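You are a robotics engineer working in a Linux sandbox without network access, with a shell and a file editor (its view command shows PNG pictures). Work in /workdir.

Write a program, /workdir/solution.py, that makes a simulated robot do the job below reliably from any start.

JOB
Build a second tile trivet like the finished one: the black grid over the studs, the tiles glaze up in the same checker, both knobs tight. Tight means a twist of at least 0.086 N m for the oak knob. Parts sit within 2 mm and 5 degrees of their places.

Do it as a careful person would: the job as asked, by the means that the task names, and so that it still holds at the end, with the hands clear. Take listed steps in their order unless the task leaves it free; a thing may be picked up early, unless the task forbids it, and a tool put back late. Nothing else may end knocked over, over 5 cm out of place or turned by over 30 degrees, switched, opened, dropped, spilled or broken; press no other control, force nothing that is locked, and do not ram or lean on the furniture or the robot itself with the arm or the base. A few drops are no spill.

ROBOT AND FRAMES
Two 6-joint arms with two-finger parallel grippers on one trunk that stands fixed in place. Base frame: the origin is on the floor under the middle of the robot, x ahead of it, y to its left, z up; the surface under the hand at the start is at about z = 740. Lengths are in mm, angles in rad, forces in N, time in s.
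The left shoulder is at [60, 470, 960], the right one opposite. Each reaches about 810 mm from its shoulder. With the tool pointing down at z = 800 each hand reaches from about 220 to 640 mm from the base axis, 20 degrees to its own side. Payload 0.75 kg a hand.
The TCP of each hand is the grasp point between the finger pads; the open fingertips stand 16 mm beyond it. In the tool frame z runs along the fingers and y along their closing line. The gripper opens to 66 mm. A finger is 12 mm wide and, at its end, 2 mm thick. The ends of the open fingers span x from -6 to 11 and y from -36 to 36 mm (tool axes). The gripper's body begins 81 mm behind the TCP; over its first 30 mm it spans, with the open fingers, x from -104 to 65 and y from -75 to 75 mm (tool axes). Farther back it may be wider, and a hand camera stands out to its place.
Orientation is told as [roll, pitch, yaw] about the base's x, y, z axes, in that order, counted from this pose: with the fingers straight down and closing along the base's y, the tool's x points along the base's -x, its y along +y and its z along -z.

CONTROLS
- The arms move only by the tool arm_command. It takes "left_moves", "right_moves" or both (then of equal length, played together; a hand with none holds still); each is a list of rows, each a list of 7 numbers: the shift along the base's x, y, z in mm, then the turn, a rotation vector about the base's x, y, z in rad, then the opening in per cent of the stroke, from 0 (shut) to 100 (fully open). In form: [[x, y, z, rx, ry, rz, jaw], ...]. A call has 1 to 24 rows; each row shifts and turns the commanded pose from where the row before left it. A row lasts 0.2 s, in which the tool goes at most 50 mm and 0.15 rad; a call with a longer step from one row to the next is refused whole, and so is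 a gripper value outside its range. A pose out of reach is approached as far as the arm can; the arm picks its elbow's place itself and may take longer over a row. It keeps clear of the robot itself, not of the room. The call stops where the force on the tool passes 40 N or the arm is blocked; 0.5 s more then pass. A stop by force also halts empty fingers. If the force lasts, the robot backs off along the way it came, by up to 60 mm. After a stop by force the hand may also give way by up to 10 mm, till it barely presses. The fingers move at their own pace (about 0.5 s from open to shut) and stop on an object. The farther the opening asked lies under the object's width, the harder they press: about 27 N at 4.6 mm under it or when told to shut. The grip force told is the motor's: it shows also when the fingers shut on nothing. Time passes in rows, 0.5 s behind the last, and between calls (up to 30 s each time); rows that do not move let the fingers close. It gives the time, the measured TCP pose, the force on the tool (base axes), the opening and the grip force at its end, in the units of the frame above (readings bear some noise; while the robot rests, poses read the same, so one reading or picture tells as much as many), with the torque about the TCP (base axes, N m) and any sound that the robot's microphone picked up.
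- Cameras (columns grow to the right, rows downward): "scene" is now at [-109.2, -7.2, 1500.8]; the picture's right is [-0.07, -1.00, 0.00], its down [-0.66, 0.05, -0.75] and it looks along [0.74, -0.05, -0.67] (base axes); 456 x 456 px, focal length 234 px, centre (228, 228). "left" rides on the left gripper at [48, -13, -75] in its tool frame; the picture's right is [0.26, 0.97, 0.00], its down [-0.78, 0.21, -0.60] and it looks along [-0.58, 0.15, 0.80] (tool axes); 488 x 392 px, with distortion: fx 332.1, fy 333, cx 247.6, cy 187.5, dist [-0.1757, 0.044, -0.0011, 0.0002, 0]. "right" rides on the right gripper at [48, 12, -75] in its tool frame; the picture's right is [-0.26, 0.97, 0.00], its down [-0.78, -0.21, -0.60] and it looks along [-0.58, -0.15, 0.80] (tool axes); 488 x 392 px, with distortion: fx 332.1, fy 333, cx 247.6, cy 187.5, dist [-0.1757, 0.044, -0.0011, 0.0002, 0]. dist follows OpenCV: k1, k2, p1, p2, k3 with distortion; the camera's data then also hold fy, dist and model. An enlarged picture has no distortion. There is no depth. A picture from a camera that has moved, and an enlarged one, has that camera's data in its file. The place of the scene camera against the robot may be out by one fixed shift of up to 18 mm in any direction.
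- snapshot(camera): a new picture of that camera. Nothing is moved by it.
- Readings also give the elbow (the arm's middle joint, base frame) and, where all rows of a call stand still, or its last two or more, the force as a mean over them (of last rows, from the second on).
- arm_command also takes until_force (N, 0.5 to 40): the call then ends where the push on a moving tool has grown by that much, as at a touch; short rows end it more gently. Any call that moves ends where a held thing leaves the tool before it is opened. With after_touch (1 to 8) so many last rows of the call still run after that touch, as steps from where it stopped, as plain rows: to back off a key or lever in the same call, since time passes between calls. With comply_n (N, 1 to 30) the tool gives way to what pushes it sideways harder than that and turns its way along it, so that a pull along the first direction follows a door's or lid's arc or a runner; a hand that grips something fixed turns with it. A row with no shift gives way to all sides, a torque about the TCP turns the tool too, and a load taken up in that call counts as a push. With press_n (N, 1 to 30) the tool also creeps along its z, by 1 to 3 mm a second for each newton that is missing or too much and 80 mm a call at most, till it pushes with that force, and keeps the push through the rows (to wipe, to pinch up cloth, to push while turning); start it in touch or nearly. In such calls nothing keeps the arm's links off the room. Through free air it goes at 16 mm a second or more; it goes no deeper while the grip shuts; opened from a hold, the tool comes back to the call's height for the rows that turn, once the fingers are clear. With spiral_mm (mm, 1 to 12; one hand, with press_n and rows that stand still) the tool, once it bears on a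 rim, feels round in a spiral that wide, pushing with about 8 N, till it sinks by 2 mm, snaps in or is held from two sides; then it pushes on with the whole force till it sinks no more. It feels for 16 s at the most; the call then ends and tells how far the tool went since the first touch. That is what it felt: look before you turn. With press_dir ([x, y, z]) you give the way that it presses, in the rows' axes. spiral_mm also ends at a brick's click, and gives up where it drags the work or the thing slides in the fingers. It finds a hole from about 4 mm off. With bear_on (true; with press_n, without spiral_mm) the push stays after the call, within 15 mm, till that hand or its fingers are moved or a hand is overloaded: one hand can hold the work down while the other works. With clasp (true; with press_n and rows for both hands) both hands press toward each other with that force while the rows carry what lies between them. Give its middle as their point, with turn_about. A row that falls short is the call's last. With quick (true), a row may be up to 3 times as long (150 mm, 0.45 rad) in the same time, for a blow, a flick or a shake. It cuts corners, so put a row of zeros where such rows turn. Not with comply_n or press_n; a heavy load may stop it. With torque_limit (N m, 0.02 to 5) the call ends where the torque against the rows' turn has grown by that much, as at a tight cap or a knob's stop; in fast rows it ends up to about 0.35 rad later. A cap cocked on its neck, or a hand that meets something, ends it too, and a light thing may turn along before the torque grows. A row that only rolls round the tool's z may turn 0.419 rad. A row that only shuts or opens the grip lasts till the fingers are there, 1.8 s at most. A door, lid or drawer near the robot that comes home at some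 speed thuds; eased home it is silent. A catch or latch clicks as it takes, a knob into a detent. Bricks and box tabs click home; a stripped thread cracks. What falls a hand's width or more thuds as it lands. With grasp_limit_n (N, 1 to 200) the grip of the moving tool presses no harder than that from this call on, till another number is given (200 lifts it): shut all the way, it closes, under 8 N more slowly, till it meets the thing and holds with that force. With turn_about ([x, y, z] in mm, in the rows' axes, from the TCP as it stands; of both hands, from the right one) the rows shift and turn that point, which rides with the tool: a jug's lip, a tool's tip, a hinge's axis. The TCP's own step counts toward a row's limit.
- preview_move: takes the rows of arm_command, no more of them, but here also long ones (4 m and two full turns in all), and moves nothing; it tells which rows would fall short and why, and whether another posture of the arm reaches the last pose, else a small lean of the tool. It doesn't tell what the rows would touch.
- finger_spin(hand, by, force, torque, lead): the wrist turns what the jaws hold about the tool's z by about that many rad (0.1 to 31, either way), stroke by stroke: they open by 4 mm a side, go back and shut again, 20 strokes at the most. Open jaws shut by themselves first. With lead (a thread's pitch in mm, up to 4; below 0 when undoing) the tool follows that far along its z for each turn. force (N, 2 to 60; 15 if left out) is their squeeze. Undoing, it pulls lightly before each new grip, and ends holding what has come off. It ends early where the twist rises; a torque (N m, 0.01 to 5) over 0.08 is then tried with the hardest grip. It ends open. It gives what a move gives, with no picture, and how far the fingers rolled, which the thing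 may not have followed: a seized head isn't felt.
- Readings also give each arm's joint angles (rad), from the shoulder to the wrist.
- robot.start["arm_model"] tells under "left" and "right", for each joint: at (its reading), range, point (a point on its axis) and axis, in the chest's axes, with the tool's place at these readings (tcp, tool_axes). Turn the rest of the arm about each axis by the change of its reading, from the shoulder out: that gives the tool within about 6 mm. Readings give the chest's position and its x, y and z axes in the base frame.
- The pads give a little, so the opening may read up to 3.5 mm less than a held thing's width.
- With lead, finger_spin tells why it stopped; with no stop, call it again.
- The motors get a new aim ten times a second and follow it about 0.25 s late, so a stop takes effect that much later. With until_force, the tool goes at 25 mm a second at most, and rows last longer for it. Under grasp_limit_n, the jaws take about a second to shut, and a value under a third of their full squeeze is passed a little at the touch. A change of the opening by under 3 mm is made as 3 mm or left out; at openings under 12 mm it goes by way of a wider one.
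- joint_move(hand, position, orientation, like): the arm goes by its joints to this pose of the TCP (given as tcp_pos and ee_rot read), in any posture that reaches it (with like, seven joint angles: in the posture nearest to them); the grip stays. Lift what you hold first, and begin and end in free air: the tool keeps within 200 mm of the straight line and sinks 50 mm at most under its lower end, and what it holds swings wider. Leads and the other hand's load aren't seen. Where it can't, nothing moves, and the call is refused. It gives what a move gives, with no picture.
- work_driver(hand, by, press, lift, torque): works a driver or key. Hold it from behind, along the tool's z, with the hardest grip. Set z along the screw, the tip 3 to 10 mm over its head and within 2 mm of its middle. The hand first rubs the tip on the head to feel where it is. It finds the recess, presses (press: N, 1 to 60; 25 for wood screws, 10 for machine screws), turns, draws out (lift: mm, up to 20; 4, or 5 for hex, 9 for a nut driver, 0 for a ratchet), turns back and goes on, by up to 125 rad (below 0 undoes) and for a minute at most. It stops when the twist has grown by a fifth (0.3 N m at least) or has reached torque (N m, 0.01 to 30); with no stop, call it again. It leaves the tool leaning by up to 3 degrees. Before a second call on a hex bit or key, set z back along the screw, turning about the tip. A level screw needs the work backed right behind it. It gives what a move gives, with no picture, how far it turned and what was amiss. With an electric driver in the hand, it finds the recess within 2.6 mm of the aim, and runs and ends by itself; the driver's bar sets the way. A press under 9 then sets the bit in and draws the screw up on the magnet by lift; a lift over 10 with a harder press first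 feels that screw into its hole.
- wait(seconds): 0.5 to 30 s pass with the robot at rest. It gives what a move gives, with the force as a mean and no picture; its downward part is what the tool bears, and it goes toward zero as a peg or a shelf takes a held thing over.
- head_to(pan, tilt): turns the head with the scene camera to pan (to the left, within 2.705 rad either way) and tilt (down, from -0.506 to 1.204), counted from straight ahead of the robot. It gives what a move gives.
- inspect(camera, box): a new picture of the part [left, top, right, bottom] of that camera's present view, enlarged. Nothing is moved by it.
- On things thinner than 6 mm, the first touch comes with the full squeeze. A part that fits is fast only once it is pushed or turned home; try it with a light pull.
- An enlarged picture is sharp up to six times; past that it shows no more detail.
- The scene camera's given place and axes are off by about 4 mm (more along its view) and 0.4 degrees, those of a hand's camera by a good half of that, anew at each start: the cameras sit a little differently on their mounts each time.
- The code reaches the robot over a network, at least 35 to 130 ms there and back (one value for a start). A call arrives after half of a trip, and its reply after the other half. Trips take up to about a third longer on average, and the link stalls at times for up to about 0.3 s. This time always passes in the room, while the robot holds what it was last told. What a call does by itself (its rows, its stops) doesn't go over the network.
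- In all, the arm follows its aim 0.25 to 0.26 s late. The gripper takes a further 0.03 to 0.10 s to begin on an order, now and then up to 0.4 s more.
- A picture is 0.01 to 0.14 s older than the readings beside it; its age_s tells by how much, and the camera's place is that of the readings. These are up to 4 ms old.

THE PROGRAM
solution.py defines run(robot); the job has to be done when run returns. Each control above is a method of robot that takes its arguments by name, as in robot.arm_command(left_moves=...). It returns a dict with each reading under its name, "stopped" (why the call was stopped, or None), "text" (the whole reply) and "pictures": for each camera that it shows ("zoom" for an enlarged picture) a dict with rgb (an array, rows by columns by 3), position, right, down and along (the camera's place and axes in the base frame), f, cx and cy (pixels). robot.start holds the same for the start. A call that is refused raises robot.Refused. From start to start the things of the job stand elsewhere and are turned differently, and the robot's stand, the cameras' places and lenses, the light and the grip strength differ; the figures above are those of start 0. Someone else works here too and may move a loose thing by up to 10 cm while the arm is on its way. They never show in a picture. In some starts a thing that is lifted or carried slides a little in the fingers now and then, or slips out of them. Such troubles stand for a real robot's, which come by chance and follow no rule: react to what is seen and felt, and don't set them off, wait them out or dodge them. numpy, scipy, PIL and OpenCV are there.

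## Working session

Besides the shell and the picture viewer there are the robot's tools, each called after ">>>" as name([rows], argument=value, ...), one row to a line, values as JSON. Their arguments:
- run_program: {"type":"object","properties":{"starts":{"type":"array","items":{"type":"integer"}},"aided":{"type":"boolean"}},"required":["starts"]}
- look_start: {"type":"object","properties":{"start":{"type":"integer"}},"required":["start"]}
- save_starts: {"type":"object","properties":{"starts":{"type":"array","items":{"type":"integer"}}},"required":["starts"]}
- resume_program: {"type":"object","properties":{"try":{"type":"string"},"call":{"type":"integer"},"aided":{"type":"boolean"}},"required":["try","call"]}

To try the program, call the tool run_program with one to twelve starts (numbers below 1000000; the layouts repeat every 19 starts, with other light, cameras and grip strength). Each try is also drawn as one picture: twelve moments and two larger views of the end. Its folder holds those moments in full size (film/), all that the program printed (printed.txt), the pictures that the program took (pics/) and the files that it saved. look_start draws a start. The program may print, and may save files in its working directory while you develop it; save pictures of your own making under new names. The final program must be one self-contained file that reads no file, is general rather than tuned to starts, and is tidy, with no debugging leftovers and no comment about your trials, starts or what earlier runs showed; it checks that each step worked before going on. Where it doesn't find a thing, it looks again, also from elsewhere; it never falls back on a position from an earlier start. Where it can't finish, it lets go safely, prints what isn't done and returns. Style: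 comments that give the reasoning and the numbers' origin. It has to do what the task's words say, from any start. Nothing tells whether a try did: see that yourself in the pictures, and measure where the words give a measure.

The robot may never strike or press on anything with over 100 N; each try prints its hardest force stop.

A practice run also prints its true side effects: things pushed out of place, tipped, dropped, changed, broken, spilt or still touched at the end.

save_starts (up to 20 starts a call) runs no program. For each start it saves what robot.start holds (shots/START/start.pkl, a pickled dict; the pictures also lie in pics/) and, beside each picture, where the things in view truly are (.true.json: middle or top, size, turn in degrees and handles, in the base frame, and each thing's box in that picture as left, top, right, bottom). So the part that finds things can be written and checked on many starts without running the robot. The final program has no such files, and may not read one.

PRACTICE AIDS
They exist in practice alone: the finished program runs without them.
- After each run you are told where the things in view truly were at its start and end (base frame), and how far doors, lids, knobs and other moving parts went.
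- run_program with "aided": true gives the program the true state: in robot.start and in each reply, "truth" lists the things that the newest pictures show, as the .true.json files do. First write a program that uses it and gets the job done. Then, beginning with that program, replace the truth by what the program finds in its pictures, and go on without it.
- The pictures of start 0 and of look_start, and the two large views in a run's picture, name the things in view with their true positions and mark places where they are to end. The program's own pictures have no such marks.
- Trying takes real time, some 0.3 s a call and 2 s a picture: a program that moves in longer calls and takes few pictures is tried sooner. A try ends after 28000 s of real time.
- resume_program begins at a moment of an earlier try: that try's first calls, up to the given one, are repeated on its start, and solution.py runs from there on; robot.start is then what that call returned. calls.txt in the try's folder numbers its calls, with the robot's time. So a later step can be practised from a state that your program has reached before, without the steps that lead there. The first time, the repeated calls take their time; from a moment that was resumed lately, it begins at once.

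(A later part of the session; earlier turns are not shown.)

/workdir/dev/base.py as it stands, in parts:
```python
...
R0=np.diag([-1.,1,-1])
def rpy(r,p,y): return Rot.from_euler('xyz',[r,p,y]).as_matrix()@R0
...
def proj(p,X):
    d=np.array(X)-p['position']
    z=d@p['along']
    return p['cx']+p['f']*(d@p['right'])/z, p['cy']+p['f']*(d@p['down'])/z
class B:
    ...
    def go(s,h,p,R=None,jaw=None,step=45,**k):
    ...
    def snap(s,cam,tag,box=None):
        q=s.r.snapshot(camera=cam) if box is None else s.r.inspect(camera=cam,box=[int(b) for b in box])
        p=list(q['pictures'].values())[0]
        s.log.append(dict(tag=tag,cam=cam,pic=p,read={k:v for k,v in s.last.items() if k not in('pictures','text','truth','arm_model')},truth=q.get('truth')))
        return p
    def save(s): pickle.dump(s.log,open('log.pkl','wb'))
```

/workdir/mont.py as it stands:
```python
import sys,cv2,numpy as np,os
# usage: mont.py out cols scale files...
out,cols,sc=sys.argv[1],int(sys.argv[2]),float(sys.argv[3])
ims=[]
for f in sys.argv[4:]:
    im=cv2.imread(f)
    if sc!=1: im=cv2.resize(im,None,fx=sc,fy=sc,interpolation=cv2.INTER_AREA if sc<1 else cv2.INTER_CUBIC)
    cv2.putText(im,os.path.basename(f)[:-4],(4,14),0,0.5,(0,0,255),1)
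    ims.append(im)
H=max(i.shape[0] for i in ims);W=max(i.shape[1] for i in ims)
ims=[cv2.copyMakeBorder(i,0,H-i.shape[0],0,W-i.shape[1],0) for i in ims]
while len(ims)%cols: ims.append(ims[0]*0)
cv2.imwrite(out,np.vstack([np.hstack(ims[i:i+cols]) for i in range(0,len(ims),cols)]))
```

>>> run_program(starts=[10], aided=true)

```text
start 10: the program ran to its end; ended at 27 s after 30 calls; force stops 0; side effects: none; picture: runs/007_start10/film.png
truly, at the start (base frame, mm): bare oak plinth middle [470.0, 74.0, 758.0], turned -2.0 degrees; black tile grid middle [416.0, -195.0, 764.0], turned -87.0 degrees; green tile middle [388.0, 436.0, 756.0], turned -100.0 degrees; cream tile middle [329.0, 298.0, 754.0], turned -82.0 degrees; green tile middle [381.0, 363.0, 756.0], turned -93.0 degrees; cream tile middle [447.0, 281.0, 756.0], turned -92.0 degrees; green tile middle [462.0, 429.0, 756.0], turned -97.0 degrees; cream tile middle [454.0, 355.0, 756.0], turned -99.0 degrees; green tile middle [528.0, 347.0, 756.0], turned -96.0 degrees; cream tile middle [561.0, 271.0, 755.0], turned 66.0 degrees; green tile middle [535.0, 421.0, 756.0], turned -94.0 degrees; oak knob middle [350.0, -330.0, 765.0], turned -87.0 degrees; oak knob middle [333.0, -422.0, 756.0], turned 35.0 degrees; tile board middle [454.0, 355.0, 744.0], turned -96.0 degrees; grid board middle [416.0, -195.0, 750.0], turned -87.0 degrees
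truly, at the end (base frame, mm): bare oak plinth middle [359.0, 91.0, 758.0], turned -87.0 degrees; black tile grid middle [416.0, -195.0, 764.0], turned -87.0 degrees; green tile middle [388.0, 436.0, 756.0], turned -100.0 degrees; cream tile middle [329.0, 298.0, 754.0], turned -82.0 degrees; green tile middle [381.0, 363.0, 756.0], turned -93.0 degrees; green tile middle [462.0, 429.0, 756.0], turned -97.0 degrees; cream tile middle [454.0, 355.0, 756.0], turned -99.0 degrees; green tile middle [528.0, 347.0, 756.0], turned -96.0 degrees; green tile middle [535.0, 421.0, 756.0], turned -94.0 degrees; oak knob middle [350.0, -330.0, 765.0], turned -87.0 degrees; oak knob middle [333.0, -422.0, 756.0], turned 35.0 degrees; tile board middle [454.0, 355.0, 744.0], turned -96.0 degrees; grid board middle [416.0, -195.0, 750.0], turned -87.0 degrees; finished tile trivet middle [745.0, 27.0, 769.0], turned -104.0 degrees
 rerr [0.8  1.49 0.1 ] F [11.2, -6.0, -0.3] M [0.05, 0.21, 0.05] w 66.1 0.1 
 left t 9.6 pos [360.   78.5 843. ] err [-4.1  0.8 -7. ] rerr [ 0.71  0.55 -0.52] F [-8.7, 10.6, 0.3] M [-0.21, -0.2, -0.03] w 66.1 0.0 
 left t 10.7 pos [362.4  75.9 788.4] err [-1.7 -1.8 -1.6] rerr [ 0.41  0.27 -0.41] F [2.3, -2.7, 4.1] M [0.21, 0.13, -0.03] w 66.1 0.1 
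touch left t 13.0 pos [362.7  77.6 759.2] err [-1.4 -0.1 24.2] rerr [ 0.18  0.16 -0.81] F [2.0, -2.4, 1.8] M [-0.39, -0.04, -0.07] w 65.5 0.1 stopped in row 8 (left hand): the force on the tool changed by as much as was asked; the commanded pose now lies on the row's line, as far along as the tool got
clock: 13.0
left_tcp_pos: [362.7, 77.6, 759.2]
left_ee_rot: [0.003, 0.003, -0.049]
left_ft_force: [2.0, -2.4, 1.8]
left_moment: [-0.39, -0.04, -0.07]
left_width: 65.5
left_gripper_force: 0.1
left_joint angles: [0.915, 0.775, 0.0, 1.415, 0.0, 0.958, 0.864]
left_elbow: [214.1, 269.9, 1133.1]
right_tcp
zero left t 13.8 pos [362.7  77.7 759.2] err [-1.4  0.  24.2] rerr [ 0.18  0.16 -0.81] F [2.5, -1.7, 1.0] M [-0.23, 0.04, -0.05] w 65.5 0.0 
zero left t 14.6 pos [362.6  77.7 759.2] err [-1.5  0.  24.2] rerr [ 0.18  0.16 -0.81] F [2.1, -3.0, 0.3] M [-0.16, 0.05, -0.03] w 65.8 0.0 
up30 left t 15.4 pos [361.1  80.2 777.9] err [-3.   2.5 42.9] rerr [ 0.94  0.65 -0.41] F [3.6, -5.3, -5.8] M [-0.3, -0.13, 0.03] w 66.1 0.1 
down15 left t 16.2 pos [363.5  76.3 777.7] err [-0.6 -1.4 42.7] rerr [-0.12 -0.17 -0.41] F [2.9, -3.4, 1.7] M [0.18, 0.19, 0.01] w 66.1 0.1 
jm left t 17.0 pos [360.9  79.5 777.6] err [ -3.2   1.8 -12.4] rerr [ 0.71  0.55 -0.12] F [3.7, -5.5, -3.0] M [-0.27, -0.17, 0.02] w 66.1 0.0 
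 left t 17.8 pos [362.3  77.7 759.1] err [-1.8  0.  -0.9] rerr [ 0.18  0.22 -0.06] F [0.6, -1.5, 10.3] M [-0.01, 0.36, -0.04] w 65.5 0.0 
grip left t 19.3 pos [361.5  76.5 758.4] err [-2.6 -1.2 -1.6] rerr [0.13 0.4  0.11] F [-3.5, 4.5, 8.3] M [-0.46, 0.21, 0.04] w 48.7 30.4 
drag left t 21.0 pos [345.9 117.8 758.4] err [ 2.7 -3.3 -1.6] rerr [-0.54  0.04  2.28] F [10.0, -11.1, 3.8] M [-0.04, 0.39, 0.21] w 48.4 29.4 
drag left t 22.4 pos [339.8 156.2 758.1] err [ 3.4 -2.1 -1.9] rerr [-0.44 -0.13  3.37] F [9.8, -10.8, 0.3] M [0.32, 0.38, 0.32] w 48.4 29.0 
drag left t 23.6 pos [340.6 182.5 757.5] err [ 0.3 -1.8 -2.5] rerr [-0.33  0.17  3.54] F [7.4, -9.3, 3.5] M [0.22, 0.41, 0.42] w 48.4 28.6 
drag left t 24.8 pos [352.4 198.1 757.3] err [ 2.4  2.1 -2.7] rerr [0.22 0.29 4.  ] F [6.9, -4.7, 3.7] M [-0.04, -0.09, 0.52] w 48.7 29.7
```

```bash
cd /workdir; head -c 2500 runs/007_start10/printed.txt; python3 mont.py v/a.png 3 1 $(ls runs/007_start10/pics/*.png | grep -v 000_ )
```

```text
every row is in reach
left hand would fall short: row 1 (row 1: the arm is stretched; short by 217.0 mm and 0.0 rad; no clear posture reaches the last pose from here)
jm left t 3.8 pos [419.5 301.1 948.9] err [-0.5  1.1 -1.1] rerr [ 0.11  0.29 -0.11] F [1.7, -1.1, 4.4] M [0.03, 0.26, 0.0] w 66.1 0.1 
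clock: 3.8
left_tcp_pos: [419.5, 301.1, 948.9]
left_ee_rot: [0.002, 0.005, -0.002]
left_ft_force: [1.7, -1.1, 4.4]
left_moment: [0.03, 0.26, 0.0]
left_width: 66.1
left_gripper_force: 0.1
left_joint an
jm left t 4.6 pos [419.5 301.1 948.5] err [-0.5  1.1 -1.5] rerr [ 0.11  0.29 -0.11] F [2.4, -0.1, 3.6] M [0.07, 0.31, 0.01] w 66.1 0.0 
 left t 5.4 pos [434.9 321.6 964.1] err [-5.1  1.6 -5.9] rerr [0.29 0.69 0.17] F [-9.4, 4.6, -2.9] M [-0.16, -0.19, 0.03] w 66.1 0.0 
 left t 6.2 pos [419.4 301.  946. ] err [-0.6  1.  -4. ] rerr [ 0.4   0.8  -0.29] F [6.4, -4.3, 2.7] M [0.07, 0.25, -0.02] w 66.1 0.0 
 left t 7.0 pos [436.  283.6 963.6] err [-4.   3.6 -6.4] rerr [ 0.4   0.74 -0.06] F [-9.1, 5.2, -2.6] M [-0.11, -0.18, 0.01] w 66.1 0.1 
 left t 7.8 pos [417.8 300.1 940.3] err [-2.2  0.1 -9.7] rerr [0.8  1.49 0.1 ] F [11.2, -6.0, -0.3] M [0.05, 0.21, 0.05] w 66.1 0.1 
 left t 9.6 pos [360.   78.5 843. ] err [-4.1  0.8 -7. ] rerr [ 0.71  0.55 -0.52] F [-8.7, 10.6, 0.3] M [-0.21, -0.2, -0.03] w 66.1 0.0 
 left t 10.7 pos [362.4  75.9 788.4] err [-1.7 -1.8 -1.6] rerr [ 0.41  0.27 -0.41] F [2.3, -2.7, 4.1] M [0.21, 0.13, -0.03] w 66.1 0.1 
touch left t 13.0 pos [362.7  77.6 759.2] err [-1.4 -0.1 24.2] rerr [ 0.18  0.16 -0.81] F [2.0, -2.4, 1.8] M [-0.39, -0.04, -0.07] w 65.5 0.1 stopped in row 8 (left hand): the force on the tool changed by as much as was asked; the commanded pose now lies on the row's line, as far along as the tool got
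clock: 13.0
left_tcp_pos: [362.7, 77.6, 759.2]
left_ee_rot: [0.003, 0.003, -0.049]
left_ft_force: [2.0, -2.4, 1.8]
left_moment: [-0.39, -0.04, -0.07]
left_width: 65.5
left_gripper_force: 0.1
left_joint angles: [0.915, 0.775, 0.0, 1.415, 0.0, 0.958, 0.864]
left_elbow: [214.1, 269.9, 1133.1]
right_tcp
zero left t 13.8 pos [362.7  77.7 759.2] err [-1.4  0.  24.2] rerr [ 0.18  0.16 -0.81] F [2.5, -1.7, 1.0] M [-0.23, 0.04, -0.05] w 65.5 0.0 
zero left t 14.6 pos [362.6  77.7 759.2] err [-1.5  0.  24.2] rerr [ 0.18  0.16 -0.81] F [2.1, -3.0, 0.3] M [-0.16, 0.05, -0.03] w 65.8 0.0 
up30 left t 15.4 pos [361.1  80.2 777.9] err [-3.   2.5 42.9] rerr [ 0.94  0.65 -0.41] F [3.6, -5.3, -5.8] M [-0.3, -0.13, 0.03] w 66.1 0.1 
down15 left t 16.2 pos
```

View /workdir/v/a.png

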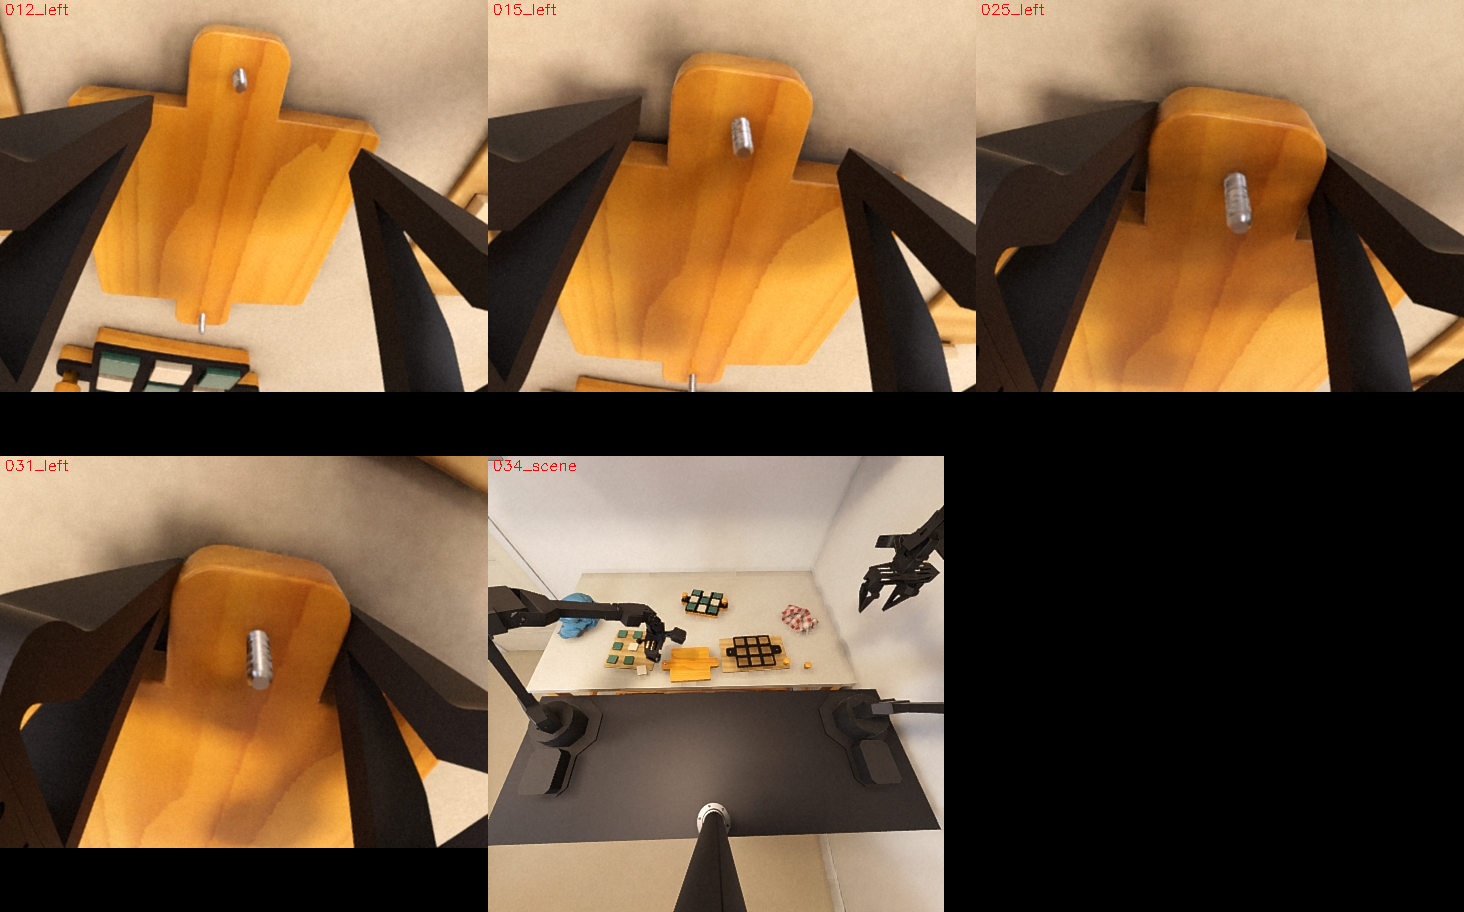

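```bash
cd /workdir; cat > dev/e4.py <<'E'
def run(robot):
    b=B(robot); rng=np.random.default_rng(int(abs(robot.start['left_tcp_pos'][0])*10))
    def jm(h,p,R):
        b.last=robot.joint_move(hand=h,position=list(map(float,p)),orientation=list(Rot.from_matrix(R@R0.T).as_euler('xyz'))); b.cmd[h]=(np.array(p,float),R)
    def rec(h):
        b.log.append(dict(tag='mv',h=h,cmd=b.cmd[h],read={k:v for k,v in b.last.items() if k not in('pictures','text','truth','arm_model')}))
    b.log.append(dict(tag='start',start=robot.start))
    jm('left',[300,450,1100],R0); rec('left'); jm('right',[300,-450,1100],R0); rec('right')
    p=b.snap('scene','s'); T=b.log[-1]['truth']
    get=lambda n:[t for t in T if t['name'].endswith(n)]
    def zoom(tag,X,h):
        u,v=proj(p,X); u=np.clip(u,h,456-h); v=np.clip(v,h,456-h); b.snap('scene',tag,[u-h,v-h,u+h,v+h])
    for y in (330,0,-380): zoom('wide',[470,y,750],57)
    for n in ('plinth','grid','tile board','trivet'):
        for t in get(n): zoom(n,t['centre'],38)
    S={'left':np.array([60,470]),'right':np.array([60,-470])}
    def look(h,tag,X,up,yaw,tilt=0,back=0):
        R=rpy(0,-tilt,yaw); P=np.array(X,float)+[0,0,up]+back*np.array([-np.cos(yaw),-np.sin(yaw),0])
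        w=(P-200*R[:,2])[:2]-S[h]; d=np.linalg.norm(w)
        if d>580: P[:2]-=w/d*(d-580)
        b.go(h,P+rng.uniform(-1,1,3)*[25,25,0]+[0,0,35],rpy(*(rng.uniform(-.1,.1,3)+[0,-tilt,yaw]))); rec(h)
        b.go(h,P,R); rec(h); b.snap(h,tag)
    pl=get('plinth')[0]['centre']
    look('left','plinth',pl,150,-.7,0,80); look('left','plinth',pl,130,-1.5,-.3,30)
    tiles=sorted(get(' tile'),key=lambda t:-t['tilt']-rng.random()-(t['name'][0]=='c')*.3)
    for t in tiles[:4]:
        a=np.radians((t['yaw']+70)%90-70)
        look('left','tile',t['centre'],rng.uniform(50,80),a,rng.uniform(-.2,.4),10)
    b.go('left',[300,450,1100],R0); rec('left')
    look('right','plinth',pl,150,.7,0,80)
    g=get('grid')[0]['centre']
    look('right','grid',g,130,1.5,0,80); look('right','grid',g,120,0,-.3,40)
    for t in get('knob'): look('right','knob',t['centre'],rng.uniform(55,80),rng.uniform(-.5,1),0,10)
    b.save()
E
cat dev/base.py dev/e4.py > solution.py
```

```text
(no output)
```

>>> run_program(starts=[0,2,3,5,6,7,9,10,14,15,17,56], aided=true)

```text
start 0: the program ran to its end; ended at 41 s after 43 calls; force stops 0; side effects: none; picture: runs/008_start0/film.png
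truly, at the start (base frame, mm): bare oak plinth middle [530.0, 25.0, 758.0], turned -90.0 degrees; black tile grid middle [435.0, -271.0, 764.0], turned -88.0 degrees; green tile middle [450.0, 355.0, 756.0], turned -89.0 degrees; cream tile middle [421.0, 211.0, 754.0], turned -174.0 degrees; green tile middle [457.0, 282.0, 756.0], turned -82.0 degrees; cream tile middle [537.0, 214.0, 756.0], turned -81.0 degrees; green tile middle [524.0, 362.0, 756.0], turned -86.0 degrees; cream tile middle [530.0, 288.0, 756.0], turned -88.0 degrees; green tile middle [604.0, 294.0, 756.0], turned -85.0 degrees; cream tile middle [610.0, 220.0, 756.0], turned -87.0 degrees; green tile middle [598.0, 368.0, 756.0], turned -83.0 degrees; oak knob middle [367.0, -406.0, 765.0], turned -88.0 degrees; oak knob middle [465.0, -475.0, 756.0], turned -131.0 degrees; tile board middle [530.0, 288.0, 744.0], turned -85.0 degrees; grid board middle [435.0, -271.0, 750.0], turned -88.0 degrees; finished tile trivet middle [788.0, 142.0, 769.0], turned -84.0 degrees
truly, at the end (base frame, mm): bare oak plinth middle [530.0, 25.0, 758.0], turned -90.0 degrees; black tile grid middle [435.0, -271.0, 764.0], turned -88.0 degrees; green tile middle [450.0, 355.0, 756.0], turned -89.0 degrees; cream tile middle [421.0, 211.0, 754.0], turned -174.0 degrees; green tile middle [457.0, 282.0, 756.0], turned -82.0 degrees; cream tile middle [537.0, 214.0, 756.0], turned -81.0 degrees; green tile middle [524.0, 362.0, 756.0], turned -86.0 degrees; cream tile middle [530.0, 288.0, 756.0], turned -88.0 degrees; green tile middle [604.0, 294.0, 756.0], turned -85.0 degrees; cream tile middle [610.0, 220.0, 756.0], turned -87.0 degrees; green tile middle [598.0, 368.0, 756.0], turned -83.0 degrees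; oak knob middle [367.0, -406.0, 765.0], turned -88.0 degrees; oak knob middle [465.0, -475.0, 756.0], turned -131.0 degrees; red napkin middle [669.0, -509.0, 758.0], its own corners [[664.0, -594.0, 741.0], [582.0, -475.0, 741.0], [612.0, -463.0, 741.0], [768.0, -476.0, 741.0]], 29% lying open; grid board middle [435.0, -271.0, 750.0], turned -88.0 degrees; tile board middle [530.0, 288.0, 744.0], turned -85.0 degrees

start 2: the program ran to its end; ended at 38 s after 42 calls; force stops 0; side effects: none; picture: runs/008_start2/film.png
truly, at the start (base frame, mm): bare oak plinth middle [494.0, -73.0, 758.0], turned -89.0 degrees; black tile grid middle [385.0, -376.0, 764.0], turned -89.0 degrees; green tile middle [355.0, 258.0, 756.0], turned 30.0 degrees; cream tile middle [342.0, 105.0, 755.0], turned 83.0 degrees; green tile middle [380.0, 187.0, 756.0], turned -85.0 degrees; cream tile middle [456.0, 115.0, 756.0], turned -84.0 degrees; green tile middle [452.0, 263.0, 756.0], turned -89.0 degrees; cream tile middle [454.0, 189.0, 756.0], turned -91.0 degrees; green tile middle [528.0, 191.0, 756.0], turned -88.0 degrees; cream tile middle [557.0, 127.0, 756.0], turned 73.0 degrees; green tile middle [526.0, 265.0, 756.0], turned -86.0 degrees; oak knob middle [314.0, -509.0, 765.0], turned -89.0 degrees; oak knob middle [477.0, -572.0, 756.0], turned 93.0 degrees; tile board middle [454.0, 189.0, 744.0], turned -88.0 degrees; grid board middle [385.0, -376.0, 750.0], turned -89.0 degrees
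truly, at the end (base frame, mm): bare oak plinth middle [494.0, -73.0, 758.0], turned -89.0 degrees; black tile grid middle [385.0, -376.0, 764.0], turned -89.0 degrees; green tile middle [355.0, 258.0, 756.0], turned 30.0 degrees; cream tile middle [342.0, 105.0, 755.0], turned 83.0 degrees; green tile middle [380.0, 187.0, 756.0], turned -85.0 degrees; cream tile middle [456.0, 115.0, 756.0], turned -84.0 degrees; green tile middle [452.0, 263.0, 756.0], turned -89.0 degrees; cream tile middle [454.0, 189.0, 756.0], turned -91.0 degrees; green tile middle [528.0, 191.0, 756.0], turned -88.0 degrees; cream tile middle [557.0, 127.0, 756.0], turned 73.0 degrees; green tile middle [526.0, 265.0, 756.0], turned -86.0 degrees; oak knob middle [314.0, -509.0, 765.0], turned -89.0 degrees; oak knob middle [477.0, -572.0, 756.0], turned 93.0 degrees; red napkin middle [619.0, -609.0, 758.0], its own corners [[614.0, -694.0, 741.0], [532.0, -575.0, 741.0], [562.0, -563.0, 741.0], [718.0, -576.0, 741.0]], 29% lying open; grid board middle [385.0, -376.0, 750.0], turned -89.0 degrees

start 3: the program ran to its end; ended at 38 s after 42 calls; force stops 0; side effects: none; picture: runs/008_start3/film.png
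truly, at the start (base frame, mm): bare oak plinth middle [432.0, -78.0, 758.0], turned 135.0 degrees; black tile grid middle [419.0, -399.0, 764.0], turned -92.0 degrees; green tile middle [366.0, 272.0, 756.0], turned -94.0 degrees; cream tile middle [366.0, 124.0, 756.0], turned -89.0 degrees; green tile middle [366.0, 198.0, 756.0], turned -87.0 degrees; cream tile middle [440.0, 124.0, 756.0], turned -86.0 degrees; green tile middle [440.0, 272.0, 756.0], turned -91.0 degrees; cream tile middle [440.0, 198.0, 756.0], turned -93.0 degrees; green tile middle [514.0, 199.0, 756.0], turned -90.0 degrees; cream tile middle [514.0, 125.0, 756.0], turned -92.0 degrees; green tile middle [514.0, 273.0, 756.0], turned -88.0 degrees; oak knob middle [352.0, -564.0, 756.0], turned -106.0 degrees; oak knob middle [452.0, -570.0, 756.0], turned 17.0 degrees; tile board middle [440.0, 198.0, 744.0], turned -90.0 degrees; grid board middle [419.0, -399.0, 750.0], turned -92.0 degrees
truly, at the end (base frame, mm): bare oak plinth middle [432.0, -78.0, 758.0], turned 135.0 degrees; black tile grid middle [419.0, -399.0, 764.0], turned -92.0 degrees; green tile middle [366.0, 272.0, 756.0], turned -94.0 degrees; cream tile middle [366.0, 124.0, 756.0], turned -89.0 degrees; green tile middle [366.0, 198.0, 756.0], turned -87.0 degrees; cream tile middle [440.0, 124.0, 756.0], turned -86.0 degrees; green tile middle [440.0, 272.0, 756.0], turned -91.0 degrees; cream tile middle [440.0, 198.0, 756.0], turned -93.0 degrees; green tile middle [514.0, 199.0, 756.0], turned -90.0 degrees; cream tile middle [514.0, 125.0, 756.0], turned -92.0 degrees; green tile middle [514.0, 273.0, 756.0], turned -88.0 degrees; oak knob middle [352.0, -564.0, 756.0], turned -106.0 degrees; oak knob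 middle [452.0, -570.0, 756.0], turned 17.0 degrees; grid board middle [419.0, -399.0, 750.0], turned -92.0 degrees; red napkin middle [619.0, -609.0, 758.0], its own corners [[614.0, -694.0, 741.0], [532.0, -575.0, 741.0], [562.0, -563.0, 741.0], [718.0, -576.0, 741.0]], 29% lying open

start 5: the program ran to its end; ended at 39 s after 43 calls; force stops 0; side effects: none; picture: runs/008_start5/film.png
truly, at the start (base frame, mm): bare oak plinth middle [428.0, 23.0, 758.0], turned 162.0 degrees; black tile grid middle [418.0, -280.0, 764.0], turned -90.0 degrees; green tile middle [341.0, 372.0, 756.0], turned -30.0 degrees; cream tile middle [337.0, 222.0, 755.0], turned -130.0 degrees; green tile middle [372.0, 292.0, 756.0], turned -83.0 degrees; cream tile middle [451.0, 224.0, 756.0], turned -82.0 degrees; green tile middle [440.0, 371.0, 756.0], turned -87.0 degrees; cream tile middle [445.0, 298.0, 756.0], turned -89.0 degrees; green tile middle [519.0, 303.0, 756.0], turned -86.0 degrees; cream tile middle [569.0, 240.0, 753.0], turned -84.0 degrees; green tile middle [514.0, 377.0, 756.0], turned -84.0 degrees; oak knob middle [296.0, -363.0, 756.0], turned -77.0 degrees; oak knob middle [495.0, -450.0, 756.0], turned 55.0 degrees; grid board middle [418.0, -280.0, 750.0], turned -90.0 degrees; tile board middle [445.0, 298.0, 744.0], turned -86.0 degrees
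truly, at the end (base frame, mm): bare oak plinth middle [428.0, 23.0, 758.0], turned 162.0 degrees; black tile grid middle [418.0, -280.0, 764.0], turned -90.0 degrees; green tile middle [341.0, 372.0, 756.0], turned -30.0 degrees; cream tile middle [337.0, 222.0, 755.0], turned -130.0 degrees; green tile middle [372.0, 292.0, 756.0], turned -83.0 degrees; cream tile middle [451.0, 224.0, 756.0], turned -82.0 degrees; green tile middle [440.0, 371.0, 756.0], turned -87.0 degrees; cream tile middle [445.0, 298.0, 756.0], turned -89.0 degrees; green tile middle [519.0, 303.0, 756.0], turned -86.0 degrees; cream tile middle [569.0, 240.0, 753.0], turned -84.0 degrees; green tile middle [514.0, 377.0, 756.0], turned -84.0 degrees; oak knob middle [296.0, -363.0, 756.0], turned -77.0 degrees; oak knob middle [495.0, -450.0, 756.0], turned 55.0 degrees; red napkin middle [619.0, -509.0, 758.0], its own corners [[614.0, -594.0, 741.0], [532.0, -475.0, 741.0], [562.0, -463.0, 741.0], [718.0, -476.0, 741.0]], 29% lying open; grid board middle [418.0, -280.0, 750.0], turned -90.0 degrees; tile board middle [445.0, 298.0, 744.0], turned -86.0 degrees

start 6: the program ran to its end; ended at 40 s after 43 calls; force stops 0; side effects: none; picture: runs/008_start6/film.png
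truly, at the start (base frame, mm): bare oak plinth middle [427.0, 39.0, 758.0], turned 147.0 degrees; black tile grid middle [416.0, -273.0, 764.0], turned -94.0 degrees; green tile middle [376.0, 379.0, 756.0], turned -94.0 degrees; cream tile middle [376.0, 231.0, 756.0], turned -89.0 degrees; green tile middle [376.0, 305.0, 756.0], turned -87.0 degrees; cream tile middle [450.0, 231.0, 756.0], turned -86.0 degrees; green tile middle [450.0, 379.0, 756.0], turned -91.0 degrees; cream tile middle [450.0, 305.0, 756.0], turned -93.0 degrees; green tile middle [524.0, 305.0, 756.0], turned -90.0 degrees; cream tile middle [574.0, 242.0, 753.0], turned -21.0 degrees; green tile middle [524.0, 379.0, 756.0], turned -88.0 degrees; oak knob middle [295.0, -434.0, 756.0], turned -91.0 degrees; oak knob middle [400.0, -465.0, 756.0], turned 80.0 degrees; tile board middle [450.0, 305.0, 744.0], turned -90.0 degrees; grid board middle [416.0, -273.0, 750.0], turned -94.0 degrees
truly, at the end (base frame, mm): bare oak plinth middle [427.0, 39.0, 758.0], turned 147.0 degrees; black tile grid middle [416.0, -273.0, 764.0], turned -94.0 degrees; green tile middle [376.0, 379.0, 756.0], turned -94.0 degrees; cream tile middle [376.0, 231.0, 756.0], turned -89.0 degrees; green tile middle [376.0, 305.0, 756.0], turned -87.0 degrees; cream tile middle [450.0, 231.0, 756.0], turned -86.0 degrees; green tile middle [450.0, 379.0, 756.0], turned -91.0 degrees; cream tile middle [450.0, 305.0, 756.0], turned -93.0 degrees; green tile middle [524.0, 305.0, 756.0], turned -90.0 degrees; cream tile middle [574.0, 242.0, 753.0], turned -21.0 degrees; green tile middle [524.0, 379.0, 756.0], turned -88.0 degrees; oak knob middle [295.0, -434.0, 756.0], turned -91.0 degrees; oak knob middle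 [400.0, -465.0, 756.0], turned 80.0 degrees; grid board middle [416.0, -273.0, 750.0], turned -94.0 degrees; red napkin middle [619.0, -509.0, 758.0], its own corners [[614.0, -594.0, 741.0], [532.0, -475.0, 741.0], [562.0, -463.0, 741.0], [718.0, -476.0, 741.0]], 29% lying open; tile board middle [450.0, 305.0, 744.0], turned -90.0 degrees

start 7: the program ran to its end; ended at 38 s after 43 calls; force stops 0; side effects: none; picture: runs/008_start7/film.png
truly, at the start (base frame, mm): bare oak plinth middle [457.0, 83.0, 758.0], turned -173.0 degrees; black tile grid middle [396.0, -237.0, 764.0], turned -87.0 degrees; green tile middle [338.0, 423.0, 756.0], turned 169.0 degrees; cream tile middle [328.0, 275.0, 753.0], turned -13.0 degrees; green tile middle [360.0, 343.0, 756.0], turned 1.0 degrees; cream tile middle [447.0, 284.0, 756.0], turned -84.0 degrees; green tile middle [443.0, 432.0, 756.0], turned -89.0 degrees; cream tile middle [435.0, 352.0, 756.0], turned 51.0 degrees; green tile middle [519.0, 360.0, 756.0], turned -88.0 degrees; cream tile middle [544.0, 298.0, 756.0], turned 22.0 degrees; green tile middle [517.0, 434.0, 756.0], turned -86.0 degrees; oak knob middle [329.0, -372.0, 765.0], turned -87.0 degrees; oak knob middle [459.0, -403.0, 756.0], turned 90.0 degrees; tile board middle [445.0, 358.0, 744.0], turned -88.0 degrees; grid board middle [396.0, -237.0, 750.0], turned -87.0 degrees; blue t-shirt middle [648.0, 654.0, 784.0], its own corners (two of the hem, then the upper outer ends) [[759.0, 658.0, 743.0], [645.0, 655.0, 741.0], [748.0, 725.0, 741.0], [723.0, 595.0, 741.0]], the middle of its top edge [525.0, 686.0, 743.0], 12% lying open
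truly, at the end (base frame, mm): bare oak plinth middle [457.0, 83.0, 758.0], turned -173.0 degrees; black tile grid middle [396.0, -237.0, 764.0], turned -87.0 degrees; green tile middle [338.0, 423.0, 756.0], turned 169.0 degrees; cream tile middle [328.0, 275.0, 753.0], turned -13.0 degrees; green tile middle [360.0, 343.0, 756.0], turned 1.0 degrees; cream tile middle [447.0, 284.0, 756.0], turned -84.0 degrees; green tile middle [443.0, 432.0, 756.0], turned -89.0 degrees; cream tile middle [435.0, 352.0, 756.0], turned 51.0 degrees; green tile middle [519.0, 360.0, 756.0], turned -88.0 degrees; cream tile middle [544.0, 298.0, 756.0], turned 22.0 degrees; green tile middle [517.0, 434.0, 756.0], turned -86.0 degrees; oak knob middle [329.0, -372.0, 765.0], turned -87.0 degrees; oak knob middle [459.0, -403.0, 756.0], turned 90.0 degrees; red napkin middle [619.0, -459.0, 758.0], its own corners [[614.0, -544.0, 741.0], [532.0, -425.0, 741.0], [562.0, -413.0, 741.0], [718.0, -426.0, 741.0]], 29% lying open; grid board middle [396.0, -237.0, 750.0], turned -87.0 degrees; tile board middle [445.0, 358.0, 744.0], turned -88.0 degrees

start 9: the program ran to its end; ended at 39 s after 43 calls; force stops 0; side effects: none; picture: runs/008_start9/film.png
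truly, at the start (base frame, mm): bare oak plinth middle [484.0, 72.0, 758.0], turned -86.0 degrees; black tile grid middle [386.0, -225.0, 764.0], turned -89.0 degrees; green tile middle [386.0, 435.0, 756.0], turned -98.0 degrees; cream tile middle [375.0, 288.0, 756.0], turned -93.0 degrees; green tile middle [381.0, 362.0, 756.0], turned -91.0 degrees; cream tile middle [449.0, 282.0, 756.0], turned -90.0 degrees; green tile middle [460.0, 430.0, 756.0], turned -95.0 degrees; cream tile middle [455.0, 356.0, 756.0], turned -97.0 degrees; green tile middle [528.0, 350.0, 756.0], turned -94.0 degrees; cream tile middle [592.0, 299.0, 747.0], turned -98.0 degrees; green tile middle [534.0, 424.0, 756.0], turned -92.0 degrees; oak knob middle [316.0, -359.0, 765.0], turned -89.0 degrees; oak knob middle [444.0, -422.0, 756.0], turned -172.0 degrees; grid board middle [386.0, -225.0, 750.0], turned -89.0 degrees; tile board middle [455.0, 356.0, 744.0], turned -94.0 degrees
truly, at the end (base frame, mm): bare oak plinth middle [484.0, 72.0, 758.0], turned -86.0 degrees; black tile grid middle [386.0, -225.0, 764.0], turned -89.0 degrees; green tile middle [386.0, 435.0, 756.0], turned -98.0 degrees; cream tile middle [375.0, 288.0, 756.0], turned -93.0 degrees; green tile middle [381.0, 362.0, 756.0], turned -91.0 degrees; cream tile middle [449.0, 282.0, 756.0], turned -90.0 degrees; green tile middle [460.0, 430.0, 756.0], turned -95.0 degrees; cream tile middle [455.0, 356.0, 756.0], turned -97.0 degrees; green tile middle [528.0, 350.0, 756.0], turned -94.0 degrees; cream tile middle [592.0, 299.0, 747.0], turned -98.0 degrees; green tile middle [534.0, 424.0, 756.0], turned -92.0 degrees; oak knob middle [316.0, -359.0, 765.0], turned -89.0 degrees; oak knob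 middle [444.0, -422.0, 756.0], turned -172.0 degrees; red napkin middle [619.0, -459.0, 758.0], its own corners [[614.0, -544.0, 741.0], [532.0, -425.0, 741.0], [562.0, -413.0, 741.0], [718.0, -426.0, 741.0]], 29% lying open; grid board middle [386.0, -225.0, 750.0], turned -89.0 degrees; tile board middle [455.0, 356.0, 744.0], turned -94.0 degrees

start 10: the program ran to its end; ended at 38 s after 43 calls; force stops 0; side effects: none; picture: runs/008_start10/film.png
truly, at the start (base frame, mm): bare oak plinth middle [470.0, 74.0, 758.0], turned -2.0 degrees; black tile grid middle [416.0, -195.0, 764.0], turned -87.0 degrees; green tile middle [388.0, 436.0, 756.0], turned -100.0 degrees; cream tile middle [329.0, 298.0, 754.0], turned -82.0 degrees; green tile middle [381.0, 363.0, 756.0], turned -93.0 degrees; cream tile middle [447.0, 281.0, 756.0], turned -92.0 degrees; green tile middle [462.0, 429.0, 756.0], turned -97.0 degrees; cream tile middle [454.0, 355.0, 756.0], turned -99.0 degrees; green tile middle [528.0, 347.0, 756.0], turned -96.0 degrees; cream tile middle [561.0, 271.0, 755.0], turned 66.0 degrees; green tile middle [535.0, 421.0, 756.0], turned -94.0 degrees; oak knob middle [350.0, -330.0, 765.0], turned -87.0 degrees; oak knob middle [333.0, -422.0, 756.0], turned 35.0 degrees; tile board middle [454.0, 355.0, 744.0], turned -96.0 degrees; grid board middle [416.0, -195.0, 750.0], turned -87.0 degrees
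truly, at the end (base frame, mm): bare oak plinth middle [470.0, 74.0, 758.0], turned -2.0 degrees; black tile grid middle [416.0, -195.0, 764.0], turned -87.0 degrees; green tile middle [388.0, 436.0, 756.0], turned -100.0 degrees; cream tile middle [329.0, 298.0, 754.0], turned -82.0 degrees; green tile middle [381.0, 363.0, 756.0], turned -93.0 degrees; cream tile middle [447.0, 281.0, 756.0], turned -92.0 degrees; green tile middle [462.0, 429.0, 756.0], turned -97.0 degrees; cream tile middle [454.0, 355.0, 756.0], turned -99.0 degrees; green tile middle [528.0, 347.0, 756.0], turned -96.0 degrees; cream tile middle [561.0, 271.0, 755.0], turned 66.0 degrees; green tile middle [535.0, 421.0, 756.0], turned -94.0 degrees; oak knob middle [372.0, -311.0, 765.0], turned -87.0 degrees; oak knob middle [333.0, -422.0, 756.0], turned 35.0 degrees; grid board middle [416.0, -195.0, 750.0], turned -87.0 degrees; red napkin middle [619.0, -459.0, 758.0], its own corners [[614.0, -544.0, 741.0], [532.0, -425.0, 741.0], [562.0, -413.0, 741.0], [718.0, -426.0, 741.0]], 29% lying open; tile board middle [454.0, 355.0, 744.0], turned -96.0 degrees

start 14: the program ran to its end; ended at 38 s after 43 calls; force stops 0; side effects: none; picture: runs/008_start14/film.png
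truly, at the start (base frame, mm): bare oak plinth middle [438.0, 15.0, 758.0], turned 11.0 degrees; black tile grid middle [415.0, -290.0, 764.0], turned -90.0 degrees; green tile middle [384.0, 395.0, 756.0], turned -103.0 degrees; cream tile middle [362.0, 249.0, 756.0], turned -98.0 degrees; green tile middle [373.0, 322.0, 756.0], turned -96.0 degrees; cream tile middle [435.0, 238.0, 756.0], turned -95.0 degrees; green tile middle [457.0, 384.0, 756.0], turned -100.0 degrees; cream tile middle [446.0, 311.0, 756.0], turned -102.0 degrees; green tile middle [519.0, 300.0, 756.0], turned -99.0 degrees; cream tile middle [554.0, 228.0, 754.0], turned 141.0 degrees; green tile middle [530.0, 373.0, 756.0], turned -97.0 degrees; oak knob middle [298.0, -409.0, 756.0], turned 89.0 degrees; oak knob middle [441.0, -461.0, 756.0], turned -152.0 degrees; grid board middle [415.0, -290.0, 750.0], turned -90.0 degrees; tile board middle [446.0, 311.0, 744.0], turned -99.0 degrees
truly, at the end (base frame, mm): bare oak plinth middle [438.0, 15.0, 758.0], turned 11.0 degrees; black tile grid middle [415.0, -290.0, 764.0], turned -90.0 degrees; green tile middle [384.0, 395.0, 756.0], turned -103.0 degrees; cream tile middle [362.0, 249.0, 756.0], turned -98.0 degrees; green tile middle [373.0, 322.0, 756.0], turned -96.0 degrees; cream tile middle [435.0, 238.0, 756.0], turned -95.0 degrees; green tile middle [457.0, 384.0, 756.0], turned -100.0 degrees; cream tile middle [446.0, 311.0, 756.0], turned -102.0 degrees; green tile middle [519.0, 300.0, 756.0], turned -99.0 degrees; cream tile middle [554.0, 228.0, 754.0], turned 141.0 degrees; green tile middle [530.0, 373.0, 756.0], turned -97.0 degrees; oak knob middle [298.0, -409.0, 756.0], turned 89.0 degrees; oak knob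 middle [441.0, -461.0, 756.0], turned -152.0 degrees; grid board middle [415.0, -290.0, 750.0], turned -90.0 degrees; red napkin middle [619.0, -509.0, 758.0], its own corners [[614.0, -594.0, 741.0], [532.0, -475.0, 741.0], [562.0, -463.0, 741.0], [718.0, -476.0, 741.0]], 29% lying open; tile board middle [446.0, 311.0, 744.0], turned -99.0 degrees

start 15: the program ran to its end; ended at 39 s after 43 calls; force stops 0; side effects: none; picture: runs/008_start15/film.png
truly, at the start (base frame, mm): bare oak plinth middle [472.0, 25.0, 758.0], turned 0.0 degrees; black tile grid middle [483.0, -294.0, 764.0], turned -102.0 degrees; green tile middle [426.0, 329.0, 756.0], turned -94.0 degrees; cream tile middle [426.0, 181.0, 756.0], turned -89.0 degrees; green tile middle [426.0, 255.0, 756.0], turned -87.0 degrees; cream tile middle [500.0, 181.0, 756.0], turned -86.0 degrees; green tile middle [500.0, 329.0, 756.0], turned -91.0 degrees; cream tile middle [500.0, 255.0, 756.0], turned -93.0 degrees; green tile middle [574.0, 255.0, 756.0], turned -90.0 degrees; cream tile middle [574.0, 181.0, 756.0], turned -92.0 degrees; green tile middle [589.0, 325.0, 756.0], turned 38.0 degrees; oak knob middle [369.0, -524.0, 756.0], turned 155.0 degrees; oak knob middle [526.0, -439.0, 765.0], turned -102.0 degrees; tile board middle [500.0, 255.0, 744.0], turned -90.0 degrees; grid board middle [483.0, -294.0, 750.0], turned -102.0 degrees
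truly, at the end (base frame, mm): bare oak plinth middle [472.0, 25.0, 758.0], turned 0.0 degrees; black tile grid middle [483.0, -294.0, 764.0], turned -102.0 degrees; green tile middle [426.0, 329.0, 756.0], turned -94.0 degrees; cream tile middle [426.0, 181.0, 756.0], turned -89.0 degrees; green tile middle [426.0, 255.0, 756.0], turned -87.0 degrees; cream tile middle [500.0, 181.0, 756.0], turned -86.0 degrees; green tile middle [500.0, 329.0, 756.0], turned -91.0 degrees; cream tile middle [500.0, 255.0, 756.0], turned -93.0 degrees; green tile middle [574.0, 255.0, 756.0], turned -90.0 degrees; cream tile middle [574.0, 181.0, 756.0], turned -92.0 degrees; green tile middle [589.0, 325.0, 756.0], turned 38.0 degrees; oak knob middle [369.0, -524.0, 756.0], turned 155.0 degrees; oak knob middle [526.0, -439.0, 765.0], turned -102.0 degrees; grid board middle [483.0, -294.0, 750.0], turned -102.0 degrees; red napkin middle [669.0, -559.0, 758.0], its own corners [[664.0, -644.0, 741.0], [582.0, -525.0, 741.0], [612.0, -513.0, 741.0], [768.0, -526.0, 741.0]], 29% lying open; tile board middle [500.0, 255.0, 744.0], turned -90.0 degrees

start 17: the program ran to its end; ended at 36 s after 42 calls; force stops 0; side effects: none; picture: runs/008_start17/film.png
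truly, at the start (base frame, mm): bare oak plinth middle [532.0, -66.0, 758.0], turned -86.0 degrees; black tile grid middle [429.0, -387.0, 764.0], turned -92.0 degrees; green tile middle [450.0, 276.0, 756.0], turned -98.0 degrees; cream tile middle [427.0, 132.0, 756.0], turned -30.0 degrees; green tile middle [445.0, 202.0, 756.0], turned -91.0 degrees; cream tile middle [515.0, 123.0, 756.0], turned -90.0 degrees; green tile middle [524.0, 271.0, 756.0], turned -95.0 degrees; cream tile middle [519.0, 197.0, 756.0], turned -97.0 degrees; green tile middle [593.0, 193.0, 756.0], turned -94.0 degrees; cream tile middle [589.0, 119.0, 756.0], turned -96.0 degrees; green tile middle [598.0, 266.0, 756.0], turned -92.0 degrees; oak knob middle [391.0, -572.0, 756.0], turned -144.0 degrees; oak knob middle [454.0, -554.0, 756.0], turned 53.0 degrees; tile board middle [519.0, 197.0, 744.0], turned -94.0 degrees; grid board middle [429.0, -387.0, 750.0], turned -92.0 degrees
truly, at the end (base frame, mm): bare oak plinth middle [532.0, -66.0, 758.0], turned -86.0 degrees; black tile grid middle [429.0, -387.0, 764.0], turned -92.0 degrees; green tile middle [450.0, 276.0, 756.0], turned -98.0 degrees; cream tile middle [427.0, 132.0, 756.0], turned -30.0 degrees; green tile middle [445.0, 202.0, 756.0], turned -91.0 degrees; cream tile middle [515.0, 123.0, 756.0], turned -90.0 degrees; green tile middle [524.0, 271.0, 756.0], turned -95.0 degrees; cream tile middle [519.0, 197.0, 756.0], turned -97.0 degrees; green tile middle [593.0, 193.0, 756.0], turned -94.0 degrees; cream tile middle [589.0, 119.0, 756.0], turned -96.0 degrees; green tile middle [598.0, 266.0, 756.0], turned -92.0 degrees; oak knob middle [391.0, -572.0, 756.0], turned -144.0 degrees; oak knob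 middle [454.0, -554.0, 756.0], turned 53.0 degrees; grid board middle [429.0, -387.0, 750.0], turned -92.0 degrees; red napkin middle [669.0, -609.0, 758.0], its own corners [[664.0, -694.0, 741.0], [582.0, -575.0, 741.0], [612.0, -563.0, 741.0], [768.0, -576.0, 741.0]], 29% lying open

start 56: the program ran to its end; ended at 43 s after 43 calls; force stops 0; side effects: none; picture: runs/008_start56/film.png
truly, at the start (base frame, mm): bare oak plinth middle [393.0, 19.0, 758.0], turned -86.0 degrees; black tile grid middle [376.0, -298.0, 764.0], turned -93.0 degrees; green tile middle [326.0, 379.0, 756.0], turned -94.0 degrees; cream tile middle [326.0, 231.0, 756.0], turned -89.0 degrees; green tile middle [326.0, 305.0, 756.0], turned -87.0 degrees; cream tile middle [400.0, 231.0, 756.0], turned -86.0 degrees; green tile middle [400.0, 379.0, 756.0], turned -91.0 degrees; cream tile middle [400.0, 305.0, 756.0], turned -93.0 degrees; green tile middle [474.0, 305.0, 756.0], turned -90.0 degrees; cream tile middle [474.0, 231.0, 756.0], turned -92.0 degrees; green tile middle [474.0, 379.0, 756.0], turned -88.0 degrees; oak knob middle [278.0, -497.0, 756.0], turned -13.0 degrees; oak knob middle [442.0, -433.0, 765.0], turned -93.0 degrees; tile board middle [400.0, 305.0, 744.0], turned -90.0 degrees; grid board middle [376.0, -298.0, 750.0], turned -93.0 degrees
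truly, at the end (base frame, mm): bare oak plinth middle [393.0, 19.0, 758.0], turned -86.0 degrees; black tile grid middle [376.0, -298.0, 764.0], turned -93.0 degrees; green tile middle [326.0, 379.0, 756.0], turned -94.0 degrees; cream tile middle [326.0, 231.0, 756.0], turned -89.0 degrees; green tile middle [326.0, 305.0, 756.0], turned -87.0 degrees; cream tile middle [400.0, 231.0, 756.0], turned -86.0 degrees; green tile middle [400.0, 379.0, 756.0], turned -91.0 degrees; cream tile middle [400.0, 305.0, 756.0], turned -93.0 degrees; green tile middle [474.0, 305.0, 756.0], turned -90.0 degrees; cream tile middle [474.0, 231.0, 756.0], turned -92.0 degrees; green tile middle [474.0, 379.0, 756.0], turned -88.0 degrees; oak knob middle [278.0, -497.0, 756.0], turned -13.0 degrees; oak knob middle [442.0, -433.0, 765.0], turned -93.0 degrees; grid board middle [376.0, -298.0, 750.0], turned -93.0 degrees; red napkin middle [569.0, -509.0, 758.0], its own corners [[564.0, -594.0, 741.0], [482.0, -475.0, 741.0], [512.0, -463.0, 741.0], [668.0, -476.0, 741.0]], 29% lying open; tile board middle [400.0, 305.0, 744.0], turned -90.0 degrees
```

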